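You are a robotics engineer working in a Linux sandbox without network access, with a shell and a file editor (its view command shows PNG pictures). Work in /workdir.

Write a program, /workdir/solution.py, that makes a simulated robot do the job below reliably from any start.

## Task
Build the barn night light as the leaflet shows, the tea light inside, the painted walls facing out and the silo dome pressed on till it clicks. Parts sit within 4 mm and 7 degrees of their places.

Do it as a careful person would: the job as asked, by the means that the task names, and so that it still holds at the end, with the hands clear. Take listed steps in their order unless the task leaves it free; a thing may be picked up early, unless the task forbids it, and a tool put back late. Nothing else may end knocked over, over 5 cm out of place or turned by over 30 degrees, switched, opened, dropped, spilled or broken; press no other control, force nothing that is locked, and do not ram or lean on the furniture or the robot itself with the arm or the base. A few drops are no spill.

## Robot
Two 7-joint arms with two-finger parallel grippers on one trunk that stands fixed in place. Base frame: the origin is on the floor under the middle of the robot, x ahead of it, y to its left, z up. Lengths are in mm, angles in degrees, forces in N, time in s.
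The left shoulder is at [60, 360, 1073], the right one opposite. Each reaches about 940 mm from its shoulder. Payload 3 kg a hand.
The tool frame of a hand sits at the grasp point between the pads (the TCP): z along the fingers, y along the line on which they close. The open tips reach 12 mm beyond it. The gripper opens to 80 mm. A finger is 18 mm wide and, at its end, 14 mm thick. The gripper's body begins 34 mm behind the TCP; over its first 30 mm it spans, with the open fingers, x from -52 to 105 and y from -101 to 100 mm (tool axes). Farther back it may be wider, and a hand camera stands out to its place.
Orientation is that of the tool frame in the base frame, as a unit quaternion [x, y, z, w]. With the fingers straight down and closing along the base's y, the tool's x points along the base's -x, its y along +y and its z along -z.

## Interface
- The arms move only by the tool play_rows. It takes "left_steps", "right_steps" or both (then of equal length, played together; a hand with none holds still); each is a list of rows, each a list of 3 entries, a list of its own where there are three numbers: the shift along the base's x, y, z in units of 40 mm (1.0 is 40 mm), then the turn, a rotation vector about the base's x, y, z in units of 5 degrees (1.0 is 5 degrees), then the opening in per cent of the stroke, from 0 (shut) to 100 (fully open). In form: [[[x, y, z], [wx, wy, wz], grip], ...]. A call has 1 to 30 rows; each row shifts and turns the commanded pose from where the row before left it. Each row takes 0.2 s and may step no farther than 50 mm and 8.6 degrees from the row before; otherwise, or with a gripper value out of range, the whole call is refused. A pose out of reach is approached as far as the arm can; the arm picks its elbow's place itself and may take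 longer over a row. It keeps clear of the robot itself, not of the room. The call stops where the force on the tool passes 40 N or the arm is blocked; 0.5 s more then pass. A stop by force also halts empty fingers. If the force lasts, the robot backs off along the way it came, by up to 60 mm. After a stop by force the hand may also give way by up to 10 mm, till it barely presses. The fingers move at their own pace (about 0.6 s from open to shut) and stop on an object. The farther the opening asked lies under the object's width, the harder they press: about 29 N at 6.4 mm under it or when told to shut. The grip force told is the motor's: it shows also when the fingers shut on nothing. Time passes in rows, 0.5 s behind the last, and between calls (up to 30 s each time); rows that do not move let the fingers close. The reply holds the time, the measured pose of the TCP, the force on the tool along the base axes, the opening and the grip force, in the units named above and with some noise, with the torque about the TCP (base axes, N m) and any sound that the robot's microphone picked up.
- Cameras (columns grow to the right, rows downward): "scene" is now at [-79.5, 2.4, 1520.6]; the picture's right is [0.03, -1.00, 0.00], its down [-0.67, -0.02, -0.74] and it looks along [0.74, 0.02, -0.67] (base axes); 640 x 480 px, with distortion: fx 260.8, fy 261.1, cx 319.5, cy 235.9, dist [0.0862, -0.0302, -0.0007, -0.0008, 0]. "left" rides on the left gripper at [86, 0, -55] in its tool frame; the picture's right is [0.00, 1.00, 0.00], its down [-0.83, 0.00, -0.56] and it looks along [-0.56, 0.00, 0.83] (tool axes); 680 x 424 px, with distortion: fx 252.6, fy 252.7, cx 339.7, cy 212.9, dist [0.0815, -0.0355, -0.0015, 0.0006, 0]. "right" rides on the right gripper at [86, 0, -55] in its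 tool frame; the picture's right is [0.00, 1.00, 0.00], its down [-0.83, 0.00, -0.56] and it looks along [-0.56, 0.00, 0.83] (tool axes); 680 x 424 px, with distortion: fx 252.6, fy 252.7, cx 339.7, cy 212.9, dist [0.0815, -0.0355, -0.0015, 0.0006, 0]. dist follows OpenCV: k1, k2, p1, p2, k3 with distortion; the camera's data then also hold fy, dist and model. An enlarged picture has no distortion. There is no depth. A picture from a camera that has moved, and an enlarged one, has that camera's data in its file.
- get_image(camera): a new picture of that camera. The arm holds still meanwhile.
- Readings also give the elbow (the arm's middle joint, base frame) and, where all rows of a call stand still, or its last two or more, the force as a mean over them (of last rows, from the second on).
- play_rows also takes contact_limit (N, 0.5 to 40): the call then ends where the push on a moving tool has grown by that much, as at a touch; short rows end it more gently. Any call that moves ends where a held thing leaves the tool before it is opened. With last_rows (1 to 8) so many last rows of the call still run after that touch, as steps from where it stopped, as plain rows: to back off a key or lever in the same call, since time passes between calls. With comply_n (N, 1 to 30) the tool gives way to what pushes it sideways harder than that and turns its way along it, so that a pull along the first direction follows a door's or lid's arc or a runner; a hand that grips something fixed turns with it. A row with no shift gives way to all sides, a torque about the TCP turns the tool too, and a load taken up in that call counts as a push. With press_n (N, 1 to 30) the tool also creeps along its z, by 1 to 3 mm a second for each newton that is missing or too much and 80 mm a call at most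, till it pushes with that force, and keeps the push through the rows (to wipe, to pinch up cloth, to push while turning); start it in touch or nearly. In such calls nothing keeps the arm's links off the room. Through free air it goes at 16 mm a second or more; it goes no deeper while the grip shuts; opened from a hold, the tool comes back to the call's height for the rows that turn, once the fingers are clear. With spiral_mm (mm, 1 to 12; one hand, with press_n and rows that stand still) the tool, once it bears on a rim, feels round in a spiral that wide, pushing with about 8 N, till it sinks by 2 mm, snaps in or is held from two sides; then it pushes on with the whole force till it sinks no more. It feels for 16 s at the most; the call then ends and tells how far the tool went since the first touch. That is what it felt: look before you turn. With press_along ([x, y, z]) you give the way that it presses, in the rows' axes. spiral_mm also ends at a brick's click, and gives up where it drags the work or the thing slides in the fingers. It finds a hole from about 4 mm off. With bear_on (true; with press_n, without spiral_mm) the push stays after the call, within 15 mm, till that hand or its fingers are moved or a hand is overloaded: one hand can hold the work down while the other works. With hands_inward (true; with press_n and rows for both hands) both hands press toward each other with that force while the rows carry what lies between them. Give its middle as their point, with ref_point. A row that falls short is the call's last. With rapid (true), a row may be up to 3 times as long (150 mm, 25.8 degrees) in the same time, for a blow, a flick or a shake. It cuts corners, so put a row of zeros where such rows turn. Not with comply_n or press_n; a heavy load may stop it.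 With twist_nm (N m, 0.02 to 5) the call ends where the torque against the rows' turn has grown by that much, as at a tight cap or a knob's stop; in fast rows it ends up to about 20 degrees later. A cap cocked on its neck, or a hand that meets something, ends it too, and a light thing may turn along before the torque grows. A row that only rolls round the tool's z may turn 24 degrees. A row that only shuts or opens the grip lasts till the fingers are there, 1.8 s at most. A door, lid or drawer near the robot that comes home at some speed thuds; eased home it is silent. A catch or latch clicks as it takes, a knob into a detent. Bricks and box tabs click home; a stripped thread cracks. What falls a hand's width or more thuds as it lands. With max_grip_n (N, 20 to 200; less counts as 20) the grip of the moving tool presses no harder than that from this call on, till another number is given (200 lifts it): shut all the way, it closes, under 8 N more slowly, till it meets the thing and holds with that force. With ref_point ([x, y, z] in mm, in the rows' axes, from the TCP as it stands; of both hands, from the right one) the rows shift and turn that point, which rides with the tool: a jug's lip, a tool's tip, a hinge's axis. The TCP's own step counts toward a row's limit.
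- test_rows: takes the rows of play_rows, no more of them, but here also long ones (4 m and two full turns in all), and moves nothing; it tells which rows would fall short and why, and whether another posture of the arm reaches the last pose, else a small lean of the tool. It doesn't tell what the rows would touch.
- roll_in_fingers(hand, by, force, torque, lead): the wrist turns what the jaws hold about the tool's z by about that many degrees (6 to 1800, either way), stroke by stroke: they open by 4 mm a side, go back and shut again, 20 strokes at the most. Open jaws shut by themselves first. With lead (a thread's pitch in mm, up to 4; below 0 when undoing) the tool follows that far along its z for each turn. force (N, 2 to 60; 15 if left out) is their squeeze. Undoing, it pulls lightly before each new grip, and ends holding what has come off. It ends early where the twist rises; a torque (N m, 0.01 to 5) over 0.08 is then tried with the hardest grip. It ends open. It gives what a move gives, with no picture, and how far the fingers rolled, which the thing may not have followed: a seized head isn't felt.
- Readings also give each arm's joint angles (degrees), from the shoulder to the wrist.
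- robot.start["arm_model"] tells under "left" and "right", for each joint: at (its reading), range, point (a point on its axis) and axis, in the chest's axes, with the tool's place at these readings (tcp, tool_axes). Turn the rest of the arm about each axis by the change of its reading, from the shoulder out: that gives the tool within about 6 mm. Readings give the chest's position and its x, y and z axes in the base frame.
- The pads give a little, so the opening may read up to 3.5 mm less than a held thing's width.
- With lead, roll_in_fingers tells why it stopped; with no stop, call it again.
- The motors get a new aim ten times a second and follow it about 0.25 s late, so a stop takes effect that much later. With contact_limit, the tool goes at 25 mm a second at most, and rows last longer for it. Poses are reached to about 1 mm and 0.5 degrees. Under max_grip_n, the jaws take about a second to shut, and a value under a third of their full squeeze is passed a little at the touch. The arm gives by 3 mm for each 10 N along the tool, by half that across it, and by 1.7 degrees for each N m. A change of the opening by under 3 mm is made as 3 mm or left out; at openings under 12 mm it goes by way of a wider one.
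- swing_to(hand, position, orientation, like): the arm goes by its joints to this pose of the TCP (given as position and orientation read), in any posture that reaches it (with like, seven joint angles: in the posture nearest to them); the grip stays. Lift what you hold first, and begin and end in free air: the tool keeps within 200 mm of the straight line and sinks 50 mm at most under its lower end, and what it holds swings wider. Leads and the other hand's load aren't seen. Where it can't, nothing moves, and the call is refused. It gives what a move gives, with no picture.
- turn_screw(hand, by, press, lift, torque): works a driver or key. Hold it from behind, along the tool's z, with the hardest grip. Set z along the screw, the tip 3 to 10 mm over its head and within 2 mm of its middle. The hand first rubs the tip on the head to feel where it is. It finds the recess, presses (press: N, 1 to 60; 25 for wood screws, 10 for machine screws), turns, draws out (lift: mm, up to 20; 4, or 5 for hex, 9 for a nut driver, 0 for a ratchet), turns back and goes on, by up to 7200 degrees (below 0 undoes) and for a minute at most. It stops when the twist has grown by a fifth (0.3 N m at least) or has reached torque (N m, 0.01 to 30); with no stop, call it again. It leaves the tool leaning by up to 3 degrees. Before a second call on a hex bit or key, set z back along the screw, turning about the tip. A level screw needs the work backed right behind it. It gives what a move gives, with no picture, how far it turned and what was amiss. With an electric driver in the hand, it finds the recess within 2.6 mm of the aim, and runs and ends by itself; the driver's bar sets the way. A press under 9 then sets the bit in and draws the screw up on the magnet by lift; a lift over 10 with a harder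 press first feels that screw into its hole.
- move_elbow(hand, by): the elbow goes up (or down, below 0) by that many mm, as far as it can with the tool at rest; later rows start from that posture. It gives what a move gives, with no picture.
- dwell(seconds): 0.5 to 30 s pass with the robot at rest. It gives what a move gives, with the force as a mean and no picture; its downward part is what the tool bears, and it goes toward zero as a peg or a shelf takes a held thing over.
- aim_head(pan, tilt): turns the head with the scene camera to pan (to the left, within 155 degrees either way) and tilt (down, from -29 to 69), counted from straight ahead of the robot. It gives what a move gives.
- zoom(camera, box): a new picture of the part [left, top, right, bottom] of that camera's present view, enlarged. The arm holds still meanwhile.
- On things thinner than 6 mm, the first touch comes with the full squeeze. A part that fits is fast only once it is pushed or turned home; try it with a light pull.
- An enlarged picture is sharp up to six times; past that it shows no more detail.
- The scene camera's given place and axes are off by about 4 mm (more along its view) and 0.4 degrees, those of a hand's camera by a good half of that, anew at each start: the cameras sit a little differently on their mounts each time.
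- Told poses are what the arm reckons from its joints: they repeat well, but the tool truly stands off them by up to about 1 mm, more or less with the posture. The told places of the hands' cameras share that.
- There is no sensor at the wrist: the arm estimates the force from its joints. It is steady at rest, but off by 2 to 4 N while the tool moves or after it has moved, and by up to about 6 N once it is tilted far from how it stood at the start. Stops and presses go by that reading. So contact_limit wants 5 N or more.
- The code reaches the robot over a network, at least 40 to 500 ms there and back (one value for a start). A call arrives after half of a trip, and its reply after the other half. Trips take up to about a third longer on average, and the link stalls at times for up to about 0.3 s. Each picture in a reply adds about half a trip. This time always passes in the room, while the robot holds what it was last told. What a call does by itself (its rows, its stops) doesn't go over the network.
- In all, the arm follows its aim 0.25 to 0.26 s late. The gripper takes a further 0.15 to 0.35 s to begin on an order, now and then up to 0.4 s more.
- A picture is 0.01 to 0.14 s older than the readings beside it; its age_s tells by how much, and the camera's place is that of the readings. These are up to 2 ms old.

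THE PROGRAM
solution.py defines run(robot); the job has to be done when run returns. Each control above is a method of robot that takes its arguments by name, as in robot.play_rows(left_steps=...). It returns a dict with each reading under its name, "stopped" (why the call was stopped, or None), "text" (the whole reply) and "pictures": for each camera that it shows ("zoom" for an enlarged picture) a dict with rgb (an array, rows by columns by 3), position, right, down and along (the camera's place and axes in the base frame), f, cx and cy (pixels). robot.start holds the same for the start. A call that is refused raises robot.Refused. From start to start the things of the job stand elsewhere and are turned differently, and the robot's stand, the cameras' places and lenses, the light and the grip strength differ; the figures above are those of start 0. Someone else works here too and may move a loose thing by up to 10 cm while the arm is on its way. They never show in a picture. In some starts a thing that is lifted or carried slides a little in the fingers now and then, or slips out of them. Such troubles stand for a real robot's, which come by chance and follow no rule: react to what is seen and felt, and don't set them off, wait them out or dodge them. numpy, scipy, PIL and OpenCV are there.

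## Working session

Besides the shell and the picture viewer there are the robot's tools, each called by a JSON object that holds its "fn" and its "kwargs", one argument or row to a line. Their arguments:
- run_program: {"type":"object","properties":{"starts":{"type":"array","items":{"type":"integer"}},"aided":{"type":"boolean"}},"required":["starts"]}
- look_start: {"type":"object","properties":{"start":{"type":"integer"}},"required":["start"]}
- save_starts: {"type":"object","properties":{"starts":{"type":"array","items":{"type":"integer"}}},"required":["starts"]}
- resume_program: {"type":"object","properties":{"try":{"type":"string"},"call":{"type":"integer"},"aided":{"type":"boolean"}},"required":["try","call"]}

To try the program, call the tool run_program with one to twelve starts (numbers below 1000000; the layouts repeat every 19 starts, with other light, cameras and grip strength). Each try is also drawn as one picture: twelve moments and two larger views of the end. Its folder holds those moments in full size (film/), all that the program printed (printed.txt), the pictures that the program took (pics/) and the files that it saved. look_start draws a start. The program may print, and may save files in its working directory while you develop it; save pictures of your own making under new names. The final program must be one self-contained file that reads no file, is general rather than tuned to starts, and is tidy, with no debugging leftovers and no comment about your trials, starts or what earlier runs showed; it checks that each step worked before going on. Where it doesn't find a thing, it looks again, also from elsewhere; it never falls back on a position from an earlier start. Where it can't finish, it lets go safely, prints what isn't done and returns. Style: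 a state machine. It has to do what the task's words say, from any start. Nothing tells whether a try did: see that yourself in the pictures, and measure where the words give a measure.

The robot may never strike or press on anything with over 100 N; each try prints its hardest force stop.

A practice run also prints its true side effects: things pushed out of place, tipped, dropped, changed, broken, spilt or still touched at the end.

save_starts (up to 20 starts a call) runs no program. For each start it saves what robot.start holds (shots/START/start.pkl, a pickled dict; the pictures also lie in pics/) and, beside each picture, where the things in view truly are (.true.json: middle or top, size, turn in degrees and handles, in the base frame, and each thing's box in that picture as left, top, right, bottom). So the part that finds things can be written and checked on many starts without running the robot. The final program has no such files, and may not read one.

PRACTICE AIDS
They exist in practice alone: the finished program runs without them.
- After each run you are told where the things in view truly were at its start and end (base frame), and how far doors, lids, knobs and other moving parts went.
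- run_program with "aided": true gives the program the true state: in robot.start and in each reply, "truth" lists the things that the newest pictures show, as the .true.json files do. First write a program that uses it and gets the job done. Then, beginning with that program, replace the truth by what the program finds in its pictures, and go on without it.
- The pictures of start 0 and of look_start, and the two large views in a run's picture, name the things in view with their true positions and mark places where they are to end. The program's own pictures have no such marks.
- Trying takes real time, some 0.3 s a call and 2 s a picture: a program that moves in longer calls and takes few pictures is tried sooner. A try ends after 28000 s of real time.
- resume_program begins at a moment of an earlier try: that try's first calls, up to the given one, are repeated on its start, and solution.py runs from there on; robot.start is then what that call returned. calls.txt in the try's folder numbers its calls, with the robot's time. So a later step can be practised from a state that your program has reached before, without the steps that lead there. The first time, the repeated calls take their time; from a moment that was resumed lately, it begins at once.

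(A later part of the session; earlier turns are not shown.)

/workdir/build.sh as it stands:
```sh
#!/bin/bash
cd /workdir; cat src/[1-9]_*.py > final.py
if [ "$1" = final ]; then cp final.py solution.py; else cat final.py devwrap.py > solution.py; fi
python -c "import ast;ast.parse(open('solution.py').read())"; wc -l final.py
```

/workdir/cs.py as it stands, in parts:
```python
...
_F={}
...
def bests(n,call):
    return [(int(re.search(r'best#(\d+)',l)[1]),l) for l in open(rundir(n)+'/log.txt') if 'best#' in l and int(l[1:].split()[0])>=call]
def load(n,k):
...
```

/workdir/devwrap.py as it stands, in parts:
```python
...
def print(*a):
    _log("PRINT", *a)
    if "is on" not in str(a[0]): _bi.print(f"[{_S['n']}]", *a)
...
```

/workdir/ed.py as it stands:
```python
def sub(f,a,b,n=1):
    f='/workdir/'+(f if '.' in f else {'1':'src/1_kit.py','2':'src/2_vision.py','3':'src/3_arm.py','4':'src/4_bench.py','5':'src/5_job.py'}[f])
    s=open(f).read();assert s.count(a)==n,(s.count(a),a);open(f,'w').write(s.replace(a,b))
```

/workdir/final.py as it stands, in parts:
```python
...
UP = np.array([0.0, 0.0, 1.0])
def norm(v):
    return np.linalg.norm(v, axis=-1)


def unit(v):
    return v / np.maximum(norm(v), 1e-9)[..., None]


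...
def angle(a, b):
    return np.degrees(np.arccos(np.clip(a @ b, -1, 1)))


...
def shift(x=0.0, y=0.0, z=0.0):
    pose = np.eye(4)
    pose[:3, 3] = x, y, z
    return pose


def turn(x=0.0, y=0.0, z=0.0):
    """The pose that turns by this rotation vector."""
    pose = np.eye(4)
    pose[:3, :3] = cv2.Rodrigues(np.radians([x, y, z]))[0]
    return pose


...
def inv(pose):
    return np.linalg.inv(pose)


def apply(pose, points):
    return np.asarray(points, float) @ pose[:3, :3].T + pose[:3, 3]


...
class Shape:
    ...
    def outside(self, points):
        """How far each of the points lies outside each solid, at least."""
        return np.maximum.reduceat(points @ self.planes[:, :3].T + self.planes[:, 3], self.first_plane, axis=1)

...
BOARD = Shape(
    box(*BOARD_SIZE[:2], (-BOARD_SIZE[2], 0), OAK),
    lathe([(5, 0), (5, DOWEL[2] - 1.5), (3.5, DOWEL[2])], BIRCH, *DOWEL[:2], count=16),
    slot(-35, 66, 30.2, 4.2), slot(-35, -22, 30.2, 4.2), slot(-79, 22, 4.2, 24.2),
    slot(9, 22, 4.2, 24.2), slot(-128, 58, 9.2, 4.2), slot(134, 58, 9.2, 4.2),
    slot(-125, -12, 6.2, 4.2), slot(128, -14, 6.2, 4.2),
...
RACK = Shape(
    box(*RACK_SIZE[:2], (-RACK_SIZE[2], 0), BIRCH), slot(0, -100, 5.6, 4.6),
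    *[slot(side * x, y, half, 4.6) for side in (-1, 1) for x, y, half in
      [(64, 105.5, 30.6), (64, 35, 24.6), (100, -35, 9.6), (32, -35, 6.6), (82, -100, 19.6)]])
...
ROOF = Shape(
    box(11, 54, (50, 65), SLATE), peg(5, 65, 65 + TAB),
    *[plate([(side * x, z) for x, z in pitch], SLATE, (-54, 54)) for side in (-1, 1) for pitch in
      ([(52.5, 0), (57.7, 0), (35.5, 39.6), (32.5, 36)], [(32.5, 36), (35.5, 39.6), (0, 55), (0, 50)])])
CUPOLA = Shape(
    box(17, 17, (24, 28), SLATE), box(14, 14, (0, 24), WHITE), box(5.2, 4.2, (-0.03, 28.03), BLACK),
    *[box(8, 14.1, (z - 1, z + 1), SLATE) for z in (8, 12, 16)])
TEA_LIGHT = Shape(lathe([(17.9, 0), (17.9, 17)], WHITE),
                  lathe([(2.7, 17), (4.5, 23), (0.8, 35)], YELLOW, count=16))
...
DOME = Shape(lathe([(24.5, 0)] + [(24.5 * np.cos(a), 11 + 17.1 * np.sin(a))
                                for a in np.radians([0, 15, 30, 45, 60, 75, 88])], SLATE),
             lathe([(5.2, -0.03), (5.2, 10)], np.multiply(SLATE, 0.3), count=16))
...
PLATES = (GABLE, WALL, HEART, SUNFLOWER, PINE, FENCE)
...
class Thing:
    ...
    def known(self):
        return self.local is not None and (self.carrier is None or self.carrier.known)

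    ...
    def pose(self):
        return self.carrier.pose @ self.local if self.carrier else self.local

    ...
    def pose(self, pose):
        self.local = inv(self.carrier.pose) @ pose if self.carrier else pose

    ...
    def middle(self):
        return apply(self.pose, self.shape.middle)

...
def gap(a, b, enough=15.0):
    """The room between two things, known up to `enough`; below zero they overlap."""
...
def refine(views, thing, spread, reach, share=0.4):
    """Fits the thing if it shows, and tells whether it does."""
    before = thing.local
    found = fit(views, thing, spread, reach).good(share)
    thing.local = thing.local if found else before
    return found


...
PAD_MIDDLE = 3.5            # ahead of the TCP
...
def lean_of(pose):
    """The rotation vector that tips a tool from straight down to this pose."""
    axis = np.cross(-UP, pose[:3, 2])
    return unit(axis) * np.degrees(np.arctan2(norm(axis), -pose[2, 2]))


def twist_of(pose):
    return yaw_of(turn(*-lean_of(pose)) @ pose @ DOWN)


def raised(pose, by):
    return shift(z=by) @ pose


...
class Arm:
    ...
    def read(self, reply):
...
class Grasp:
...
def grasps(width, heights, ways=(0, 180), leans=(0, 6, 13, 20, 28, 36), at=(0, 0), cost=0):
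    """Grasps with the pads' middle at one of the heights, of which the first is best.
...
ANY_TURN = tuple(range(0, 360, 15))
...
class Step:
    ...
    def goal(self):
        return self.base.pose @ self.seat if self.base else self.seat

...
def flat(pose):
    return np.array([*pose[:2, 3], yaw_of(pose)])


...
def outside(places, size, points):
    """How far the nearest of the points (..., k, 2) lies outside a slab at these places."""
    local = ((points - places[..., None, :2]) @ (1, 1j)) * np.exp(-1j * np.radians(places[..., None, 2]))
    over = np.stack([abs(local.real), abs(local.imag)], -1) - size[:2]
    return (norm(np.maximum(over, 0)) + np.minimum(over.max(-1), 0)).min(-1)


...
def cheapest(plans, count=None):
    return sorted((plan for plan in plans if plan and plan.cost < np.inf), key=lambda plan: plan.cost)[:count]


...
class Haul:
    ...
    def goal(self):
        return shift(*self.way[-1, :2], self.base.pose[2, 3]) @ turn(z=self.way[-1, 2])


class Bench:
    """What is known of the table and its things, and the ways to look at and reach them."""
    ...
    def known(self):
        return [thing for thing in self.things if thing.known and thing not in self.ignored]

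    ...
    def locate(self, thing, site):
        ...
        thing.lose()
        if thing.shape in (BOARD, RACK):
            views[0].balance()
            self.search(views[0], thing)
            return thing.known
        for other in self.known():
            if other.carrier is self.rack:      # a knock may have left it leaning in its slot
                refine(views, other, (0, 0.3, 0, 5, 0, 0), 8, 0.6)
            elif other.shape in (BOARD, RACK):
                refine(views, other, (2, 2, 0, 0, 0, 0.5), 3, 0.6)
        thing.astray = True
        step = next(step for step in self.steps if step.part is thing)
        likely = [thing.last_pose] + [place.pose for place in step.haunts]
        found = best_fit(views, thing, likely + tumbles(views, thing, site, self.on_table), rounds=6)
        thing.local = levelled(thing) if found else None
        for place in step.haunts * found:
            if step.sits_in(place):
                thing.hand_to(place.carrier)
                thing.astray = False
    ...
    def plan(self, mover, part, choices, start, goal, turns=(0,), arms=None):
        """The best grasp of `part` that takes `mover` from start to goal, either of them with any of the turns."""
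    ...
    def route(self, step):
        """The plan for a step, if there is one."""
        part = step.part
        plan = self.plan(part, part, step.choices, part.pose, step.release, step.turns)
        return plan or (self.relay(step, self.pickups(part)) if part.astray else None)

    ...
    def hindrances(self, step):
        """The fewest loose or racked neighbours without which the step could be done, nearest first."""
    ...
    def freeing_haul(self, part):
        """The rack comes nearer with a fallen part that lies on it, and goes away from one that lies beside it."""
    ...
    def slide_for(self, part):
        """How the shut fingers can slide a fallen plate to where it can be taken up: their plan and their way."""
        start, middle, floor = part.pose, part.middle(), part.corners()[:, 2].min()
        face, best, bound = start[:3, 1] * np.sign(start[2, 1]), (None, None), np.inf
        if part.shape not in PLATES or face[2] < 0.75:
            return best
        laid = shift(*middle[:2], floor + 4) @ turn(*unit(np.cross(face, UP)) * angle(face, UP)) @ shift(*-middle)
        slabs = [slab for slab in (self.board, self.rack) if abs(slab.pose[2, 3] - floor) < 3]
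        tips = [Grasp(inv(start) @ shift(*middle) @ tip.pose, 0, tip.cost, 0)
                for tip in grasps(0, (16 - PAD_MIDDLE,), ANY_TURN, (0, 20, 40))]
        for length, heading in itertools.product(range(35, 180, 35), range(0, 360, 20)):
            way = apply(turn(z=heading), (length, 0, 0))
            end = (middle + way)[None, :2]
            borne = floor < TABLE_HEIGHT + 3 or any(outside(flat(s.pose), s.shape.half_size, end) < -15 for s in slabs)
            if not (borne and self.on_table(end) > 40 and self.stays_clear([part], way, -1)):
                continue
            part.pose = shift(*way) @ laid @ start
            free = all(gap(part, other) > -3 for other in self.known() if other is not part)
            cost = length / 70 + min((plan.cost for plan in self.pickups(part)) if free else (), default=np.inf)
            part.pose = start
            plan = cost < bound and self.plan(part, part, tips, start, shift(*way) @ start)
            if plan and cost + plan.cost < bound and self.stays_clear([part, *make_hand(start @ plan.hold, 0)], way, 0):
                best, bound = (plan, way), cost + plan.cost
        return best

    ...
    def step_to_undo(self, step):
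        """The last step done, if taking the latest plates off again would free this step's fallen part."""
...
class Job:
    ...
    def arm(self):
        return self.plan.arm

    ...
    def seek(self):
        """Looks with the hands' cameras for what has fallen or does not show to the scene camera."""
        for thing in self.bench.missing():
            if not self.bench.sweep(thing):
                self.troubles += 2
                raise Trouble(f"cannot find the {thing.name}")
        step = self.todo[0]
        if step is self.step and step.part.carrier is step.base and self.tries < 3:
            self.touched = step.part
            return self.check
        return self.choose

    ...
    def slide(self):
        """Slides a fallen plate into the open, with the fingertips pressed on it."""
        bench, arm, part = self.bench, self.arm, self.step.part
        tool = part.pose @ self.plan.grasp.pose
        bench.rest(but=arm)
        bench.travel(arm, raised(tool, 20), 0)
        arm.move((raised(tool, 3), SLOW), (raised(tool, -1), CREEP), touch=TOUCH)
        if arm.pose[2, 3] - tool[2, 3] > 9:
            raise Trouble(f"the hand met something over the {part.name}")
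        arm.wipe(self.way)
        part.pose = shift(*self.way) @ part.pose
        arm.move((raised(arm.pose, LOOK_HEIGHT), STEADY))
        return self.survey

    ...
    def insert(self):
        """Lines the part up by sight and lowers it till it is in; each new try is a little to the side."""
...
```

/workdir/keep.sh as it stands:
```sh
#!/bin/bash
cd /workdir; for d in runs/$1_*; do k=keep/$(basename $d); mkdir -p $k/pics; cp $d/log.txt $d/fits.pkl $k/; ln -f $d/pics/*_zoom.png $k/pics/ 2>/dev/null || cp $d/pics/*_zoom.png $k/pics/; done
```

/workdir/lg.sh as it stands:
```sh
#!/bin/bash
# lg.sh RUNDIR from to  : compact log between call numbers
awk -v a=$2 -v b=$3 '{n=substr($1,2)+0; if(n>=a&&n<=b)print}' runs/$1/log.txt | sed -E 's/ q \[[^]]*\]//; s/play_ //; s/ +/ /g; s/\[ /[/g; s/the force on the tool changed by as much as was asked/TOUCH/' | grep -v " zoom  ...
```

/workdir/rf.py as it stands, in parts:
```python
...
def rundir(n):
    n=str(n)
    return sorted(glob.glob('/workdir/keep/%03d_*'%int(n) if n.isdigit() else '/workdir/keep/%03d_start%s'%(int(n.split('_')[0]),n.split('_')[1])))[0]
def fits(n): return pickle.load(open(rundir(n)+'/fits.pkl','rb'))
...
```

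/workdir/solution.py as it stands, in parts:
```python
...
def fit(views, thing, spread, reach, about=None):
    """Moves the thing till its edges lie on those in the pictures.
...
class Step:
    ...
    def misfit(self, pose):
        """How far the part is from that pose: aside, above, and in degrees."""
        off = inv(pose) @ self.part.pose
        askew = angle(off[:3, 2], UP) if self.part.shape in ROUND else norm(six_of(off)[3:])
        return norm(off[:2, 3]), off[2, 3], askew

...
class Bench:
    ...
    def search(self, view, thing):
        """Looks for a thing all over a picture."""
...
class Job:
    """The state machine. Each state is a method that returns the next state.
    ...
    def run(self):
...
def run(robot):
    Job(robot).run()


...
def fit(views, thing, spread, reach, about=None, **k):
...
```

```bash
cd /workdir && cat > ds.py <<'E'
# natural drops: part, moving time since grip, horizontal distance from pick
import glob,re,numpy as np
n=0;out=[]
for d in sorted(glob.glob('keep/0*_start*')):
    if int(d[5:8]) not in (19,21,25,26,27,30,31,32,34,35,36,37,38): continue
    try: L=open(d+'/log.txt').read().split('\n')
    except: continue
    n+=1;p0=None;part=''
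    for l in L:
        m=re.match(r'\[(\d+) (\d+)\] == (\w+) (.*)',l)
        if m: st,part=m[3],m[4]
        m=re.match(r'\[(\d+) (\d+)\] play_ (\w) (\d+) .*-> \[(.*?)\] F .* o ([\d.]+) g ([\d.]+)',l)
        if not m: continue
        p=np.array(eval(m[5]))
        if m[4]=='2' and float(m[7])>10: p0,t0=p,int(m[2])
        if 'left the tool' in l and p0 is not None: out.append((int(np.linalg.norm((p-p0)[:2])),int(m[2])-t0,int(p[2]-p0[2]),st,part,d[6:8]+'_'+d[14:]))
print(n,len(out))
for o in sorted(out): print(*o,end=' | ')
E
python ds.py
```

```text
84 50
0 2 12 pick right wall 30_80 | 0 3 65 carry back gable 34_131 | 0 3 77 carry roof 34_132 | 0 3 78 carry lower white ring 34_131 | 0 3 81 carry left wall 31_99 | 0 3 94 carry red ring 32_110 | 0 3 116 carry cupola 34_131 | 0 4 73 carry left wall 31_97 | 0 4 78 carry upper white ring 32_107 | 0 4 93 carry front gable 27_49 | 0 4 96 carry lower white ring 27_46 | 0 4 96 carry right sunflower 31_93 | 0 4 105 carry upper white ring 31_101 | 0 4 106 carry red ring 34_116 | 0 4 125 carry roof 30_83 | 0 4 127 carry back gable 30_83 | 0 4 129 carry right fence 31_99 | 0 4 136 carry front gable 31_94 | 0 4 136 carry left pine 30_80 | 0 4 144 carry cupola 26_39 | 0 4 149 carry lower white ring 27_46 | 0 4 151 carry cupola 27_50 | 0 4 152 carry tea light 26_40 | 0 4 166 carry upper white ring 27_47 | 0 4 193 carry left pine 26_39 | 1 3 53 carry right wall 30_83 | 1 4 99 carry upper white ring 30_83 | 1 4 147 carry red ring 34_122 | 16 6 151 carry tea light 31_97 | 39 7 213 carry left fence 34_130 | 43 5 94 pick right pine 34_116 | 62 7 212 carry left pine 32_108 | 75 6 212 carry left sunflower 26_39 | 84 6 211 carry left pine 34_131 | 84 7 150 carry tea light 32_109 | 93 6 140 carry left wall 32_111 | 123 9 212 carry right sunflower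 34_116 | 139 21 -172 carry right sunflower 34_116 | 142 24 -233 carry left sunflower 26_39 | 158 10 183 carry heart 31_97 | 168 7 221 carry dome 34_122 | 184 7 142 carry right wall 31_99 | 192 7 141 carry right wall 30_83 | 192 7 149 carry tea light 34_126 | 251 8 279 hand_over left pine 34_131 | 404 11 138 carry back gable 34_131 | 434 10 212 carry right sunflower 34_122 | 442 26 71 insert lower white ring 31_97 | 467 8 150 carry cupola 27_47 | 479 9 177 carry cupola 34_118 | 
```

```bash
cd /workdir && cat tg.py; echo ----; cat tu.py | head -40; echo ---; cat tr2.py | head -40
```

```text
from cs import *
import multiprocessing as mp
b,V,part,step,rec=load('30_83',484);part.astray=True;best_fit(V,part,rec['poses'][:1]);TRUE=part.pose
def prep(i):
    b,V,part,step,rec=load('30_83',i);part.astray=True
    return b,V,part,np.append(np.mean([v.on_level(v.size[None]/2.,755)[0,:2] for v in V],0),755),rec
def dist(p): return round(norm(apply(p-TRUE,GABLE.middle))),round(norm(six_of(inv(TRUE)@p)[3:]))
def one(i):
    b,V,part,site,rec=prep(i)
    if norm(site[:2]-(777,247))>170: return f'{i} far {site}'
    part.pose=TRUE;m=fit(V,part,(2,2,2,2,2,2),3);part.local=None
    out=f'{i} {site} true {m.share:.2f}/{m.count} '
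    P=rec['poses'];out+=str([(k,dist(p)) for k,p in enumerate(P) if dist(p)[0]<35])
    return out
if __name__=='__main__':
    print(six_of(TRUE),TRUE[:3,:3])
    with mp.Pool(2) as P:
        for r in P.imap(one,[140,152,176,188,340,352,376,388,400,412,424,436,448,460,472,484],1): print(r,flush=True)
----
# line_up replay with sideways starts
from rf import *
import re,multiprocessing as mp,time
cv2.setNumThreads(1)
def one(n):
    F=fits(n);out=[];prev=None
    for k,rec in enumerate(F):
        if rec.get('reach')!=3 or tuple(rec['spread'])!=(0.4,0.5,0.4,0.2,0.4,0.2): continue
        if prev and prev[0]==rec['thing'] and rec['pic']-prev[1]<6: prev=rec['thing'],rec['pic'];continue
        prev=rec['thing'],rec['pic']
        v,part=scene(n,rec);held=part.pose;U=rec['about'];R={}
        for x in (0,-3,3,-6,6):
            for z in range(0,25,3):
                part.pose=shift(*x*U[:3,0])@raised(held,-z);s=bool(x or z)
                m=fit([v],part,(1.2 if x else .4,.5,1.2 if s else .4,.2,.4,.2),2.2 if s else 3,U)
                R[x,z]=((m.share+m.least)/2,m.count,six_of(inv(U)@part.pose@inv(held)@U))
        tr=[U[:3,:3].T@(t['centre']-apply(held,part.shape.middle)) for t in rec['truth'] or [] if part.name.split()[-1] in t['name']]
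        tr=min(tr,key=norm) if tr else None
        out.append((n,k,rec['pic'],part.name,R,tr if tr is not None and norm(tr)<30 else None))
    return out
if __name__=='__main__':
    ns=[re.sub(r'.*/0(\d+)_start',r'\1_',d) for r in sys.argv[1:] for d in sorted(glob.glob(f'keep/{r}_*'))]
    with mp.Pool(2) as P: res=sum(P.map(one,ns,1),[])
    pickle.dump(res,open('data/tu.pkl','wb'));print(len(res))
---
from tl import *
from tq import reason
R={r[0]:r for r in pickle.load(open('data/tl_all.pkl','rb'))}
def one(i):
    b,V,part,q,step=bench(i);t0=time.time()
    for t,l in zip(b.things,R[i][4]): t.local=l
    part.astray=True;k=b.steps.index(step)
    for t in b.loose():
        if t is not part: t.local=None
    b.board.local=shift(660,b.rack.pose[1,3]-320,762)@turn(z=-95)
    for s in b.steps[:k]: s.part.carrier,s.part.local=s.base,s.seat
    return reason(b,part,step,f'{i} {part.name}',t0)
if __name__=='__main__':
    with mp.Pool(2) as P:
        for r in P.imap(one,[int(a) for a in sys.argv[1:]],1): print(r,flush=True)
```

```bash
cd /workdir && export OMP_NUM_THREADS=1 && cat cs.py | head -30; cat tq.py | head -30; cat > mc.py <<'E'
# Monte Carlo: can a part that fell late in its carry be got at?  mc.py make N | mc.py run [ids]
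from rf import *
import re,multiprocessing as mp,time
cv2.setNumThreads(1)
class Rb: start=pickle.load(open('shots/0/start.pkl','rb'))
def bench(state):
    b=Bench(Rb);b.front_edge=np.array([0,545.]);b.calibrated=True
    for t,(c,l) in zip(b.things,state): t.carrier=None if c is None or c>=20 else b.things[c];t.local=l
    return b
def make(N):
    rng=np.random.RandomState(1);out=[];ds=sorted(glob.glob('keep/03[02]_*'))
    for d in ds:
        F=pickle.load(open(d+'/fits.pkl','rb'));first={}
        for rec in F:
            if rec.get('reach')==3 and tuple(rec['spread'])==(0.4,0.5,0.4,0.2,0.4,0.2): first[rec['thing']]=rec['state']
        for k in rng.choice(sorted(first),N//len(ds),replace=False):
            b=bench(first[k]);step=b.steps[k-2];part=step.part
            o=step.origin.pose[:2,3] if step.origin.known else np.array([640,-280.]);g=step.goal[:2,3]
            for _ in range(500):
                p=g+unit(o-g)*rng.rand()*rng.choice([60,220])+rng.randn(2)*30
                tips=[turn(x=90),turn(x=-90)] if part.shape in PLATES else [turn(),turn(),turn(x=180)] if part.shape is DOME else [turn(),turn(x=90),turn(y=90),turn(x=180)] if part.shape is CUPOLA else [turn()] if part.shape is ROOF else [turn(),turn(),turn(x=90)]
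                T=shift(*p)@turn(z=rng.rand()*360)@tips[rng.randint(len(tips))]@shift(*-part.shape.middle)
                z=[740]+[s.pose[2,3] for s in (b.board,b.rack) if outside(flat(s.pose),s.shape.half_size,p[None])<-3]
                part.local=raised(T,max(z)-apply(T,part.shape.corners)[:,2].min())
                if p[0]>555 and all(gap(part,t)>-.5 for t in b.known() if t is not part): break
            st=list(first[k]);st[k]=(None,part.local);out.append((k,st))
    pickle.dump(out,open('data/mc.pkl','wb'));print(len(out))
def case(i):
    k,st=pickle.load(open('data/mc.pkl','rb'))[i];b=bench(st);step=b.steps[k-2];step.part.astray=True;return b,step,step.part
def one(i):
    b,step,part=case(i);t0=time.time()
    r='ok' if b.route(step) else 'room' if b.hindrances(step) else 'slide' if b.slide_for(part)[0] else 'haul' if b.freeing_haul(part) else 'undo' if b.step_to_undo(step) else 'FAIL'
    return r,f'{i} {r} {part.name} {np.round(apply(inv(b.board.pose),part.middle())).astype(int)} t{angle(part.pose[:3,2],UP):.0f} {time.time()-t0:.0f}s'
if __name__=='__main__':
    if sys.argv[1]=='make': make(int(sys.argv[2]))
    else:
        ids=[int(a) for a in sys.argv[2:]] or range(len(pickle.load(open('data/mc.pkl','rb'))));n={}
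        with mp.Pool(2) as P:
            for r,s in P.imap(one,ids,1):
                n[r]=n.get(r,0)+1
                if r!='ok': print(s,flush=True)
        print(n)
E
python mc.py make 168 && timeout 570 python mc.py run > mc0.txt; cat mc0.txt | paste -sd'|'
```

```text
# cases from injection runs: case('23_2',686) -> first successful (or k-th) best# after that call
import rf,re,time
from rf import *
cv2.setNumThreads(1)
_F={}
class RB:
    start=pickle.load(open('shots/0/start.pkl','rb'))
def bests(n,call):
    return [(int(re.search(r'best#(\d+)',l)[1]),l) for l in open(rundir(n)+'/log.txt') if 'best#' in l and int(l[1:].split()[0])>=call]
def load(n,k):
    if n not in _F: _F[n]=fits(n)
    rec=_F[n][k];b=Bench(RB());b.front_edge=[0,545];V=[]
    for r in rec['views']:
        v,_=scene(n,r);hands=v.things[-6:];v.things=b.things+hands;V.append(v)
    for t,(c,l) in zip(b.things,rec['state']): t.carrier=None if c is None else V[0].things[c];t.local=l
    part=b.things[rec['thing']];step=[x for x in b.steps if x.part is part][0]
    for a in b.arms: a.palm.pose=a.rest
    return b,V,part,step,rec
def case(n,call,k=None):
    B=bests(n,call);i=([i for i,l in B if 'True' in l and 'true-err' in l][0] if k is None else B[k][0])
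    b,V,part,step,rec=load(n,i);part.astray=True
    ok=best_fit(V,part,rec['poses']);part.local=levelled(part) if ok else None
    return b,V,part,step,rec
def crop(v,c,mm=200,px=330):
    c=np.array(c,float);p=v.project(c);k=px/(mm*v.focal/norm(c-v.eye))
    return cv2.warpAffine(v.rgb.astype(np.uint8),np.array([[k,0,px/2-k*p[0]],[0,k,px/2-k*p[1]]]),(px,px))
if __name__=='__main__':
    ims=[]
    for a in sys.argv[1:]:
        n,c,*xyz=a.split(':');B=bests(n,int(c));i=B[0][0] if xyz else [i for i,l in B if 'true-err' in l][0]
# locate + make_room reasoning on recorded cases
from cs import *
import multiprocessing as mp
def desc(p):
    g=p.grasp;return f"{p.arm.side[0]} w{g.width:.0f} @{np.round(apply(p.hold,(0,0,3.5))).astype(int)} c{g.cost:.1f}".replace('  ',' ').replace('[ ','[')+(' > '+desc(p.then) if p.then else '')
def one(a):
    n,c,*k=a.split(':');B=bests(n,int(c));i,l=B[int(k[0])] if k else [x for x in B if 'true-err' in x[1]][0]
    b,V,part,step,rec=load(n,i);t0=time.time();it=iter(V*3);part.last_pose=rec['poses'][0]
    b.rest=b.travel=lambda *a,**k:None;b.look=lambda *a:next(it)
    site=np.mean([v.on_level(v.size[None]/2.,755)[0,:2] for v in V],0)
    if not b.locate(part,site): return f'{a} not found {time.time()-t0:.0f}s'
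    q=min((q for q in rec['views'][0]['truth'] if part.name.split()[-1] in q['name']),key=lambda q:norm(part.middle()-q['centre']),default=dict(centre=0,tilt=0))
    out=f"{a} {part.name} err {norm(part.middle()-q['centre']):.1f} tilt {angle(part.pose[:3,2],UP):.0f}/{q['tilt']} {time.time()-t0:.0f}s"
    return reason(b,part,step,out,t0)
def reason(b,part,step,out,t0):
    b.rack_home=flat(b.rack.pose)
    for _ in range(6):
        p=b.route(step)
        if p: out+=' ROUTE '+desc(p);break
        H=b.hindrances(step);out+=' | '+str([t.name for t in H])
        s=next((s for t in H for s in b.asides(t,part,None) if b.route(s)),None)
        if s: out+=f' {s.part.name} to {s.seat[:2,3]}';s.part.local=s.seat;continue
        t1=time.time();p,w=b.slide_for(part);out+=f' ({time.time()-t1:.0f}s)'
        if p: out+=f' SLIDE {w} {p.arm.side} lean {norm(lean_of(part.pose@p.grasp.pose)):.0f} c{p.cost:.1f}';break
        h=b.freeing_haul(part)
        if not h:
            last=b.step_to_undo(step)
            s=last and next((s for s in [last.undone]*(last.part.shape is not GABLE)+b.stands(last.part,step.origin,0) if b.route(s)),None)
            if s: out+=f' UNDO {s.part.name} to {s.seat[:2,3]}';s.part.carrier=b.rack;s.part.local=s.seat;step=step.undone;continue
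            out+=f' STUCK {last and last.part.name}';break
168
1 room left wall [-127   45    4] t90 81s|3 slide back gable [-143   76    4] t90 14s|19 room left wall [-134   18    4] t90 80s|20 room heart [-182    4  -19] t90 58s|31 undo right fence [ 55 -14   4] t90 225s|32 slide front gable [-153   37    4] t90 7s|34 FAIL cupola [54 41 17] t90 6s|36 undo right fence [ 37 -64   4] t90 56s|47 FAIL dome [65 85 14] t180 26s|54 undo right pine [129  49   4] t90 16s|55 undo right wall [36 11  4] t90 40s|58 slide back gable [-122   70    4] t90 7s|59 slide right sunflower [74 -9  4] t90 96s
```

```bash
cd /workdir && export OMP_NUM_THREADS=1 && python mc.py run $(seq 60 167) > mc1.txt; cat mc1.txt | paste -sd'|'
```

```text
Still running in the background as job /tmp/bash_jobs.1000/eda2a7199ed2 (pid 14602).
```

```bash
cd /workdir && cat mc1.txt | paste -sd'|'
```

```text
72 room left sunflower [-294   10    0] t90 45s|75 undo right pine [111  68   4] t90 51s|78 haul left wall [-116   18    4] t90 41s|79 haul left pine [-121   74    4] t90 25s|83 room front gable [-258   85   -1] t90 11s|85 room front gable [-156  -29    4] t90 11s|90 room heart [-233   -4    0] t90 51s|94 slide back gable [-114   75    4] t90 7s|102 room left sunflower [-178   62  -18] t90 16s|106 room heart [-129 -134  -17] t90 92s|109 slide back gable [-156   56    4] t90 5s|116 room heart [-128   17    4] t90 112s|133 slide back gable [-145   38    4] t90 6s|142 slide right wall [-117   22    4] t90 61s|149 slide front gable [-125  -14    4] t90 9s|154 slide front gable [-43 -64   4] t90 6s|163 slide right pine [118  28   4] t90 35s|166 haul back gable [-142   41    4] t90 10s|{'ok': 90, 'room': 7, 'undo': 1, 'haul': 3, 'slide': 7}
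```

```bash
cd /workdir && export OMP_NUM_THREADS=1 && python - <<'E'
from ed import sub
sub('4','''can slide a fallen plate to where''','''can slide a fallen part to where''')
sub('4','''        face, best, bound = start[:3, 1] * np.sign(start[2, 1]), (None, None), np.inf
        if part.shape not in PLATES or face[2] < 0.75:
            return best
        laid = shift(*middle[:2], floor + 4) @ turn(*unit(np.cross(face, UP)) * angle(face, UP)) @ shift(*-middle)
''','''        axis, best, bound = abs(start[2, :3]).argmax(), (None, None), np.inf
        face, half = start[:3, axis] * np.sign(start[2, axis]), part.shape.half_size[axis]
        if part.shape is TEA_LIGHT or face[2] < 0.75 or half > 18:
            return best
        laid = shift(*middle[:2], floor + half) @ turn(*unit(np.cross(face, UP)) * angle(face, UP)) @ shift(*-middle)
''')
sub('4','''grasps(0, (16 - PAD_MIDDLE,), ANY_TURN, (0, 20, 40))]''','''grasps(0, (half + 12 - PAD_MIDDLE,), ANY_TURN, (0, 20, 40, 52))]''')
sub('5','''Slides a fallen plate into''','''Slides a fallen part into''')
E
./build.sh; cat > t30.py <<'E'
from tq import *
b,V,part,step,rec=case('34_118',250);t0=time.time()
print(apply(inv(b.board.pose),part.middle()))
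p,w=b.slide_for(part);print(p and (p.arm.side,p.cost,lean_of(part.pose@p.hold),twist_of(part.pose@p.hold)),w,time.time()-t0)
E
python t30.py & python mc.py run 34 47 54 55 36; wait
```

```text
2137 final.py
34 FAIL cupola [54 41 17] t90 76s
47 FAIL dome [65 85 14] t180 89s
54 undo right pine [129  49   4] t90 25s
55 undo right wall [36 11  4] t90 63s
[62.67  0.47 14.03]
('left', np.float64(3.108578357407811), array([ 34.64, -20.  ,   0.  ]), np.float64(-120.00000000000004)) [-12.16 -68.94   0.  ] 145.48963570594788
36 undo right fence [ 37 -64   4] t90 74s
{'FAIL': 2, 'undo': 3}
```

```bash
cd /workdir && export OMP_NUM_THREADS=1 && python - <<'E'
from ed import sub
sub('4','''        tips = [Grasp(inv(start) @ shift(*middle) @ tip.pose, 0, tip.cost, 0)
                for tip in grasps(0, (half + 12 - PAD_MIDDLE,), ANY_TURN, (0, 20, 40, 52))]
        for length, heading in itertools.product(range(35, 180, 35), range(0, 360, 20)):
''','''        ends = 0.6 * np.delete(start[:3, :3] * part.shape.half_size, axis, 1).T
        tips = [Grasp(inv(start) @ shift(*middle + off) @ tip.pose, 0, tip.cost + 3 * off.any(), 0)
                for off in (0 * UP, *ends, *-ends)
                for tip in grasps(0, (half + 12 - PAD_MIDDLE,), ANY_TURN, (0, 20, 40, 52))]
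        tips = [plan.grasp for plan in cheapest((self.plan(part, part, [tip], start, start) for tip in tips), 80)]
        for length, heading in itertools.product(range(35, 180, 35), range(0, 360, 20)) if tips else ():
''')
E
./build.sh; python t30.py & python mc.py run 34 47 54 55 36 31 75 78 79 166; wait
```

```text
2140 final.py
34 FAIL cupola [54 41 17] t90 18s
47 FAIL dome [65 85 14] t180 97s
54 undo right pine [129  49   4] t90 37s
55 slide right wall [36 11  4] t90 56s
[62.67  0.47 14.03]
('left', np.float64(3.108578357407811), array([ 34.64, -20.  ,   0.  ]), np.float64(-120.00000000000004)) [-12.16 -68.94   0.  ] 140.2113869190216
36 undo right fence [ 37 -64   4] t90 84s
31 slide right fence [ 55 -14   4] t90 140s
75 undo right pine [111  68   4] t90 58s
78 haul left wall [-116   18    4] t90 47s
79 haul left pine [-121   74    4] t90 30s
166 haul back gable [-142   41    4] t90 16s
{'FAIL': 2, 'undo': 3, 'slide': 2, 'haul': 3}
```

```bash
cd /workdir && export OMP_NUM_THREADS=1 && cat > res.py <<'E'
# res.py RUN_START CALL [lost]  -> appends a run() to solution.py that goes on from that call (hands empty)
from rf import *
import re
n,call=sys.argv[1],int(sys.argv[2]);F=fits(n);rec=[r for r in F if r['pic']<=call][-1]
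log=open(rundir(n)+'/log.txt').read()
done=[m[2] for m in re.finditer(r'\[(\d+) \d+\] PRINT The (.*) is on',log) if int(m[1])<=call]
c0=int(re.search(r'\[(\d+) \d+\] == pick',log)[1]);home=flat([r for r in F if r['pic']<=c0][-1]['state'][1][1])+(-8,24,0)
st=[(c,None if l is None else l.tolist()) for c,l in rec['state'][:20]]
am=pickle.load(open('shots/0/start.pkl','rb'))['arm_model'];am={h:dict(point=np.array(am[h]['point']).tolist()) for h in('left','right')}
open('solution.py','a').write(f'''

_job0 = Job.__init__
def _job(self, robot):
    robot.start = dict(robot.start, arm_model={am}, pictures={{h: robot._r.get_image(camera=h)['pictures'][h] for h in ('left', 'right')}})
    _job0(self, robot); b = self.bench
    for t, (c, l) in zip(b.things, {st}): t.carrier = None if c is None else b.things[c]; t.local = None if l is None else np.array(l)
    self.todo = [s for s in self.todo if s.part.name not in {done}]; b.rack_home = np.array({home.tolist()})
    if {len(sys.argv)>3}:
        part = self.todo[0].part; part.astray = True; part.carrier = part.local = None; part.last_pose = np.array({rec.get('poses',[np.eye(4)])[0].tolist()})
Job.__init__ = _job
''')
print(len(done),home)
E
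cat > t31.py <<'E'
# tea light refit in all recorded locates where it is built and the roof is off
from cs import *
import multiprocessing as mp
def one(n):
    out=[]
    for i,l in bests(n,0):
        if 'gable' not in l and 'wall' not in l or not l.strip().endswith('off'): continue
        b,V,part,step,rec=load(n,i);lamp=b.steps[0]
        if lamp.part.carrier is not b.board: continue
        part.local=None;q=[q for v in rec['views'] for q in v['truth'] if 'tea' in q['name']]
        p=lamp.part.local;m=fit(V,lamp.part,(3,3,3,6,6,0),6)
        out.append(f"{n}#{i} {m.share:.2f}/{m.count} {np.array(lamp.misfit(lamp.goal)).round(1)} {q and (q[0]['centre'][2],q[0]['tilt'])}")
        if len(out)>4: break
    import cs;cs._F.clear()
    return out
if __name__=='__main__':
    ns=[re.sub(r'.*/0(\d+)_start',r'\1_',d) for r in ('029','03[0-4]') for d in sorted(glob.glob(f'keep/{r}_*'))]
    with mp.Pool(2) as P: print(' | '.join(sum(P.map(one,ns,1),[])))
E
python t31.py; python res.py 34_118 251 lost
```

```text
29_66#144 0.00/0 [ 0.1 -0.4  0.4] (775.0, 0) | 29_66#155 0.00/0 [ 0.1 -0.4  0.4] (775.0, 0) | 29_66#210 0.94/170 [0.9 0.5 0.7] (775.0, 0) | 29_66#220 0.00/0 [ 0.1 -0.4  0.4] (775.0, 0) | 29_66#238 1.00/45 [1.1 0.1 1.9] (775.0, 0) | 29_67#196 0.00/0 [0.5 0.2 0.8] (775.0, 0) | 29_67#208 0.00/0 [0.5 0.2 0.8] (775.0, 0) | 29_67#246 0.97/177 [ 1.  -0.   2.4] (775.0, 0) | 29_67#256 0.00/0 [0.5 0.2 0.8] (775.0, 0) | 29_67#274 0.00/0 [0.5 0.2 0.8] (775.0, 0) | 29_68#96 0.75/20 [0.8 1.2 2.1] (775.0, 0) | 29_68#169 0.00/0 [0.2 0.7 1.2] (775.0, 0) | 29_68#181 0.00/0 [0.2 0.7 1.2] (775.0, 0) | 29_68#193 0.89/28 [0.9 0.5 1.6] (775.0, 0) | 29_68#205 0.00/0 [0.2 0.7 1.2] (775.0, 0) | 29_69#163 0.00/0 [ 0.3 -0.9  0.8] (775.0, 0) | 29_70#125 0.00/0 [ 0.6 -0.3  1.2] (775.0, 0) | 29_70#137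 0.00/0 [ 0.6 -0.3  1.2] (775.0, 0) | 29_70#159 0.00/0 [ 0.6 -0.3  1.2] (775.0, 0) | 29_70#181 0.00/0 [ 0.6 -0.3  1.2] (775.0, 0) | 29_70#201 0.00/0 [ 0.6 -0.3  1.2] (775.0, 0) | 29_71#89 0.92/248 [1.  0.9 1. ] (775.0, 0) | 29_71#102 0.95/228 [0.8 1.  1.5] (775.0, 0) | 29_71#125 0.94/223 [0.9 0.4 1.3] (775.0, 0) | 29_71#151 0.96/223 [0.7 0.3 1.3] (775.0, 0) | 29_71#247 0.91/162 [0.6 0.9 2. ] (775.0, 0) | 29_72#88 0.91/146 [1.6 0.1 1.9] (775.0, 0) | 29_72#101 0.00/0 [ 0.1 -1.1  0.2] (775.0, 0) | 29_72#114 0.94/335 [0.7 0.2 0.6] (775.0, 0) | 29_72#127 0.00/0 [ 0.1 -1.1  0.2] (775.0, 0) | 29_72#140 0.92/25 [ 0.7 -0.5  0.9] (775.0, 0) | 29_73#122 0.97/126 [1.4 0.9 1. ] (775.0, 0) | 29_73#135 0.00/0 [0.2 0.1 1.3] (775.0, 0) | 29_73#238 0.92/307 [1.2 0.8 1.5] (775.0, 0) | 29_73#249 0.90/155 [0.9 0.5 0.5] (775.0, 0) | 29_73#260 0.95/300 [0.5 0.8 0.4] (775.0, 0) | 29_74#96 0.99/330 [1.  0.3 0.7] (775.0, 0) | 29_74#109 0.96/339 [1.  0.2 0. ] (775.0, 0) | 29_74#130 0.96/266 [ 0.9 -0.5  0.8] (775.0, 0) | 29_74#228 0.97/309 [0.4 0.6 1.2] (775.0, 0) | 29_74#246 0.95/304 [0.5 0.3 0.6] (775.0, 0) | 29_75#147 0.96/339 [1.1 0.4 0.5] (775.0, 0) | 29_75#160 0.92/190 [2.1 0.9 2.6] (775.0, 0) | 29_75#210 0.23/415 [2.3 1.8 5.4] (775.0, 0) | 29_75#229 0.28/345 [0.9 0.9 6.1] (775.0, 0) | 29_75#248 0.31/335 [ 1.2 -0.1  6.3] (775.0, 0) | 29_76#103 0.00/0 [ 0.6 -0.3  1.1] (775.0, 0) | 29_76#116 0.00/0 [ 0.6 -0.3  1.1] (775.0, 0) | 29_76#129 0.98/342 [1.  0.8 0.2] (775.0, 0) | 29_76#142 0.00/0 [ 0.6 -0.3  1.1] (775.0, 0) | 29_76#155 0.00/0 [ 0.6 -0.3  1.1] (775.0, 0) | 30_80#155 0.00/4 [ 0.1 -1.1  1. ] (775.0, 0) | 30_83#140 0.00/0 [ 0.3 -0.5  1.1] (775.0, 0) | 30_83#152 1.00/10 [0.4 0.2 0.7] (775.0, 0) | 30_83#164 0.00/0 [ 0.3 -0.5  1.1] (775.0, 0) | 30_83#176 0.00/0 [ 0.3 -0.5  1.1] (775.0, 0) |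 30_83#188 0.84/62 [1.  0.3 1.5] (775.0, 0) | 31_94#138 0.00/0 [ 0.5 -0.7  1.3] (775.0, 0) | 31_94#151 0.00/0 [ 0.5 -0.7  1.3] (775.0, 0) | 31_94#177 0.00/0 [ 0.5 -0.7  1.3] (775.0, 0) | 31_97#198 0.00/0 [ 0.4 -0.4  0.4] (775.0, 0) | 31_99#158 0.00/0 [ 0.1 -1.1  0.6] (775.0, 0) | 31_99#184 0.92/262 [0.5 0.7 1.1] (775.0, 0) | 31_99#194 0.91/204 [0.9 1.1 1.4] (775.0, 0) | 32_111#163 0.00/0 [ 0.5 -0.6  1.1] (775.0, 0) | 34_131#155 0.00/0 [ 0.2 -0.7  0.7] (775.0, 0) | 34_131#176 0.14/359 [0.4 2.5 5.4] (775.0, 0) | 34_131#196 0.90/353 [2.7 3.  6.1] (778.0, 7) | 34_131#216 0.91/348 [3.  2.8 5.8] (778.0, 7) | 34_131#236 0.90/346 [2.8 3.  6. ] (778.0, 7)
6 [790.44 432.41 -93.57]
```

```bash
cd /workdir && export OMP_NUM_THREADS=1 && python - <<'E'
from ed import sub
sub('4','''            elif other.shape in (BOARD, RACK):
                refine(views, other, (2, 2, 0, 0, 0, 0.5), 3, 0.6)
''','''            elif other.shape is TEA_LIGHT and other.carrier:    # or on the rim of its recess
                refine(views, other, (3, 3, 3, 6, 6, 0), 6, 0.8)
            elif other.shape in (BOARD, RACK):
                refine(views, other, (2, 2, 0, 0, 0, 0.5), 3, 0.6)
''')
sub('5','''        step = self.todo[0]
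        if step is self.step and step.part.carrier is step.base and self.tries < 3:
            self.touched = step.part
            return self.check
''','''        step, lamp = self.todo[0], self.bench.steps[0]
        if step is self.step and step.part.carrier is step.base and self.tries < 3:
            self.touched = step.part
            return self.check
        if lamp not in self.todo and lamp.misfit(lamp.goal)[1] > 2 and self.bench.route(lamp):
            print(f"The {lamp.part.name} has been knocked out of its place.")
            self.todo.insert(0, lamp)
''')
E
./build.sh; python res.py 34_118 251 lost; sed -n '250,252p' runs/034_start118/calls.txt; sed -n '217,219p' runs/034_start131/calls.txt
```

```text
2145 final.py
6 [790.44 432.41 -93.57]
250 565.8 s play_rows
251 566.0 s zoom
252 583.9 s move_elbow
217 539.6 s play_rows
218 539.9 s zoom
219 571.2 s move_elbow
```

{"fn": "resume_program", "kwargs": {
  "try": "034_start118",
  "call": 251,
  "aided": true
}}

```text
start 118: the program ran to its end; ended at 1613 s after 416 calls; force stops 0; side effects: none; picture: runs/035_start118/film.png
truly, at the start (base frame, mm): barn base board middle [823.0, 68.0, 801.0], turned -66.0 degrees; barn gable middle [908.0, 465.0, 802.0], turned -94.0 degrees; barn gable middle [899.0, 337.0, 802.0], turned -94.0 degrees; barn side wall middle [838.0, 469.0, 780.0], turned -94.0 degrees; barn side wall middle [829.0, 341.0, 780.0], turned -94.0 degrees; plywood pine middle [770.0, 510.0, 791.0], turned -94.0 degrees; plywood pine middle [757.0, 310.0, 791.0], turned -94.0 degrees; plywood sunflower middle [766.0, 442.0, 782.0], turned -94.0 degrees; plywood sunflower middle [762.0, 378.0, 782.0], turned -94.0 degrees; picket fence middle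 [704.0, 496.0, 772.0], turned -94.0 degrees; picket fence middle [694.0, 332.0, 772.0], turned -94.0 degrees; battery tea light middle [585.0, 25.0, 757.0], turned -89.0 degrees; barn roof middle [846.0, -227.0, 777.0], turned -82.0 degrees; cupola middle [610.0, 216.0, 754.0], turned -95.0 degrees; heart finial middle [699.0, 414.0, 768.0], turned -94.0 degrees; silo ring middle [630.0, -194.0, 755.0], turned -80.0 degrees
truly, at the end (base frame, mm): barn base board middle [677.0, 111.0, 801.0], turned -85.0 degrees; barn gable middle [739.0, 152.0, 806.0], turned 95.0 degrees; barn gable middle [652.0, 144.0, 806.0], turned -85.0 degrees; barn side wall middle [700.0, 104.0, 784.0], turned 5.0 degrees; plywood pine middle [723.0, 244.0, 795.0], turned -84.0 degrees; plywood pine middle [748.0, -17.0, 795.0], turned -84.0 degrees; plywood sunflower middle [654.0, 234.0, 786.0], turned -84.0 degrees; plywood sunflower middle [675.0, -18.0, 786.0], turned -84.0 degrees; picket fence middle [618.0, 30.0, 776.0], turned -85.0 degrees; picket fence middle [600.0, 219.0, 776.0], turned -84.0 degrees; barn roof middle [696.0, 148.0, 848.0], turned -85.0 degrees; cupola middle [697.0, 148.0, 890.0], turned -85.0 degrees; heart finial middle [697.0, 149.0, 914.0], turned -85.0 degrees; silo ring middle [717.0, 36.0, 777.0], turned -30.0 degrees; silo ring middle [717.0, 36.0, 807.0], turned -175.0 degrees; silo ring middle [717.0, 36.0, 837.0], turned -55.0 degrees
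[98] Trouble: stopped in row 8 (left hand): the held thing left the tool; the commanded pose is now the measured one
[414] All parts are on.
```

```bash
cd /workdir && export OMP_NUM_THREADS=1 && ./keep.sh 035 >/dev/null 2>&1; ./lg.sh 035_start118 30 75 190 | grep -v 'fit#' | sed -n '/== slide/,/== carry/p' | grep -v 'swing\|aim_h\|move_' | head -30; ./build.sh; python res.py 34_131 218 lost
```

```text
[43 672] == slide cupola
[43 672] SLIDE cupola [683.51 49.73 776.03] face 90 to [671.35 -19.21 776.03] left lean 40
[45 706] l 8 [-44.5 -36.9 -62.6] -> [682.3, 48.7, 927.0] F [-1.2, 0.4, 1.3] o 0.0 g 20.6 
[46 709] l 8 [-0.1 -0.2 -106. ] -> [681.9, 47.9, 821.2] F [-3.3, -0.8, 2.8] o 0.0 g 19.6 
[47 713] l 16 [0. 0. -21.] 9.0 -> [681.6, 48.3, 805.2] F [-1.4, 0.3, 3.6] o 0.0 g 20.1 stopped in row 15 (left hand): TOUCH; the commanded pose now lies on the row's line, as far along as th
[48 715] l 10 [-12.16 -68.94 0. ] -> [670.1, -21.0, 804.4] F [-0.9, 1.3, 1.3] o 0.0 g 20.1 
[49 718] l 8 [0. 0. 60.] -> [670.2, -20.6, 864.3] F [-2.4, -0.5, -0.8] o 0.0 g 20.2 
[49 718] == survey cupola
[50 720] l 6 [0.1 0.3 65.9] -> [670.0, -21.0, 930.0] F [-1.7, 0.5, 1.0] o 0.0 g 20.2 
[51 725] l 24 [-240.2 540.7 119.7] -> [429.3, 520.0, 1049.4] F [1.2, -1.3, -0.2] o 0.0 g 21.0 
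[54 728] == seek cupola
[55 734] l 23 [205.8 -580.8 -59.7] -> [635.8, -61.1, 990.0] F [1.2, 0.2, 0.2] o 80.0 g 0.1 
[58 741] l 19 [8.7 89.4 -0.2] -> [644.2, 28.6, 990.1] F [0.6, -0.6, 0.9] o 80.0 g 0.1 
[60 745] l 15 [69.3 -13. 0. ] -> [714.3, 15.3, 989.9] F [-1.3, 1.1, 0.0] o 80.0 g 0.1 
[61 745] best#59 cupola True 0.88/394 @ [684.13 33.01 777.01] tilt 1 true-err [0.13 1.01 1.01] 0.4 tilt 0 off 
[63 762] l 30 [-64.9 -23.9 -0.1] -> [648.5, -8.1, 989.6] F [2.8, 0.7, 0.9] o 80.0 g 0.1 
[64 763] l 1 [-0.6 -0.2 0. ] -> [648.7, -8.0, 989.8] F [1.0, 0.3, 0.1] o 80.0 g 0.0 
[66 768] l 19 [8.8 89.2 0. ] -> [657.6, 80.4, 989.9] F [-0.5, -1.7, 0.3] o 80.0 g 0.1 
[68 772] l 15 [69.2 -12.9 0. ] -> [726.4, 67.4, 989.7] F [0.7, 0.0, 2.2] o 80.0 g 0.0 
[69 772] best#70 cupola True 0.92/359 @ [684.16 33.15 776.66] tilt 0 true-err [0.16 1.15 0.66] 0.8 tilt 0 off 
[69 772] cpu 19.1
[69 772] == choose cupola
[69 772] cpu 4.0
[69 772] == make_room cupola
[69 772] == set_free cupola
[69 772] cpu 61.4
[69 772] == slide cupola
[69 772] SLIDE cupola [684.16 33.15 776.03] face 90 to [649.16 -27.47 776.03] left lean 20
[70 805] l 6 [-43.2 -35.4 -63.2] -> [683.1, 32.4, 926.8] F [-1.0, 0.7, 2.9] o 0.0 g 20.7 
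[71 807] l 8 [0. 0. -104.9] -> [683.4, 32.4, 822.0] F [-2.1, -0.8, -0.3] o 0.0 g 20.4 
2145 final.py
2 [731.11 480.36 -73.83]
```

{"fn": "resume_program", "kwargs": {
  "try": "034_start131",
  "call": 218,
  "aided": true
}}

```text
start 131: the program ran to its end; ended at 1963 s after 564 calls; force stops 0; side effects: none; picture: runs/036_start131/film.png
truly, at the start (base frame, mm): barn base board middle [811.0, 93.0, 801.0], turned -98.0 degrees; barn gable middle [822.0, 546.0, 802.0], turned -74.0 degrees; barn gable middle [857.0, 423.0, 802.0], turned -74.0 degrees; barn side wall middle [754.0, 527.0, 780.0], turned -74.0 degrees; barn side wall middle [790.0, 404.0, 780.0], turned -74.0 degrees; plywood pine middle [677.0, 542.0, 791.0], turned -74.0 degrees; plywood pine middle [733.0, 350.0, 791.0], turned -74.0 degrees; plywood sunflower middle [696.0, 477.0, 782.0], turned -74.0 degrees; plywood sunflower middle [714.0, 415.0, 782.0], turned -74.0 degrees; picket fence middle [620.0, 507.0, 772.0], turned -74.0 degrees; picket fence middle [665.0, 349.0, 772.0], turned -74.0 degrees; battery tea light middle [628.0, 50.0, 757.0], turned -64.0 degrees; barn roof middle [914.0, -172.0, 777.0], turned -109.0 degrees; cupola middle [645.0, 114.0, 754.0], turned -75.0 degrees; heart finial middle [643.0, 428.0, 768.0], turned -74.0 degrees; silo ring middle [603.0, -62.0, 755.0], turned -88.0 degrees
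truly, at the end (base frame, mm): barn base board middle [720.0, 118.0, 801.0], turned -106.0 degrees; barn gable middle [793.0, 133.0, 806.0], turned 74.0 degrees; barn gable middle [708.0, 158.0, 806.0], turned -106.0 degrees; barn side wall middle [763.0, 188.0, 784.0], turned 163.0 degrees; barn side wall middle [739.0, 103.0, 784.0], turned -16.0 degrees; plywood pine middle [811.0, 225.0, 795.0], turned -106.0 degrees; plywood pine middle [738.0, -26.0, 795.0], turned -107.0 degrees; plywood sunflower middle [744.0, 242.0, 786.0], turned -106.0 degrees; plywood sunflower middle [671.0, 0.0, 786.0], turned -106.0 degrees; picket fence middle [636.0, 65.0, 776.0], turned -106.0 degrees; picket fence middle [689.0, 247.0, 776.0], turned -106.0 degrees; battery tea light middle [751.0, 144.0, 778.0], turned 11.0 degrees; barn roof middle [751.0, 146.0, 848.0], turned -106.0 degrees; cupola middle [751.0, 146.0, 890.0], turned -106.0 degrees; heart finial middle [751.0, 146.0, 914.0], turned -106.0 degrees; silo ring middle [729.0, 34.0, 777.0], turned -63.0 degrees
[215] Trouble: stopped in row 5 (right hand): the held thing left the tool; the commanded pose is now the measured one
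[306] Trouble: stopped in row 4 (right hand): the held thing left the tool; the commanded pose is now the measured one
[478] Trouble: stopped in row 9 (left hand): the held thing left the tool; the commanded pose is now the measured one
[562] All parts are on.
```

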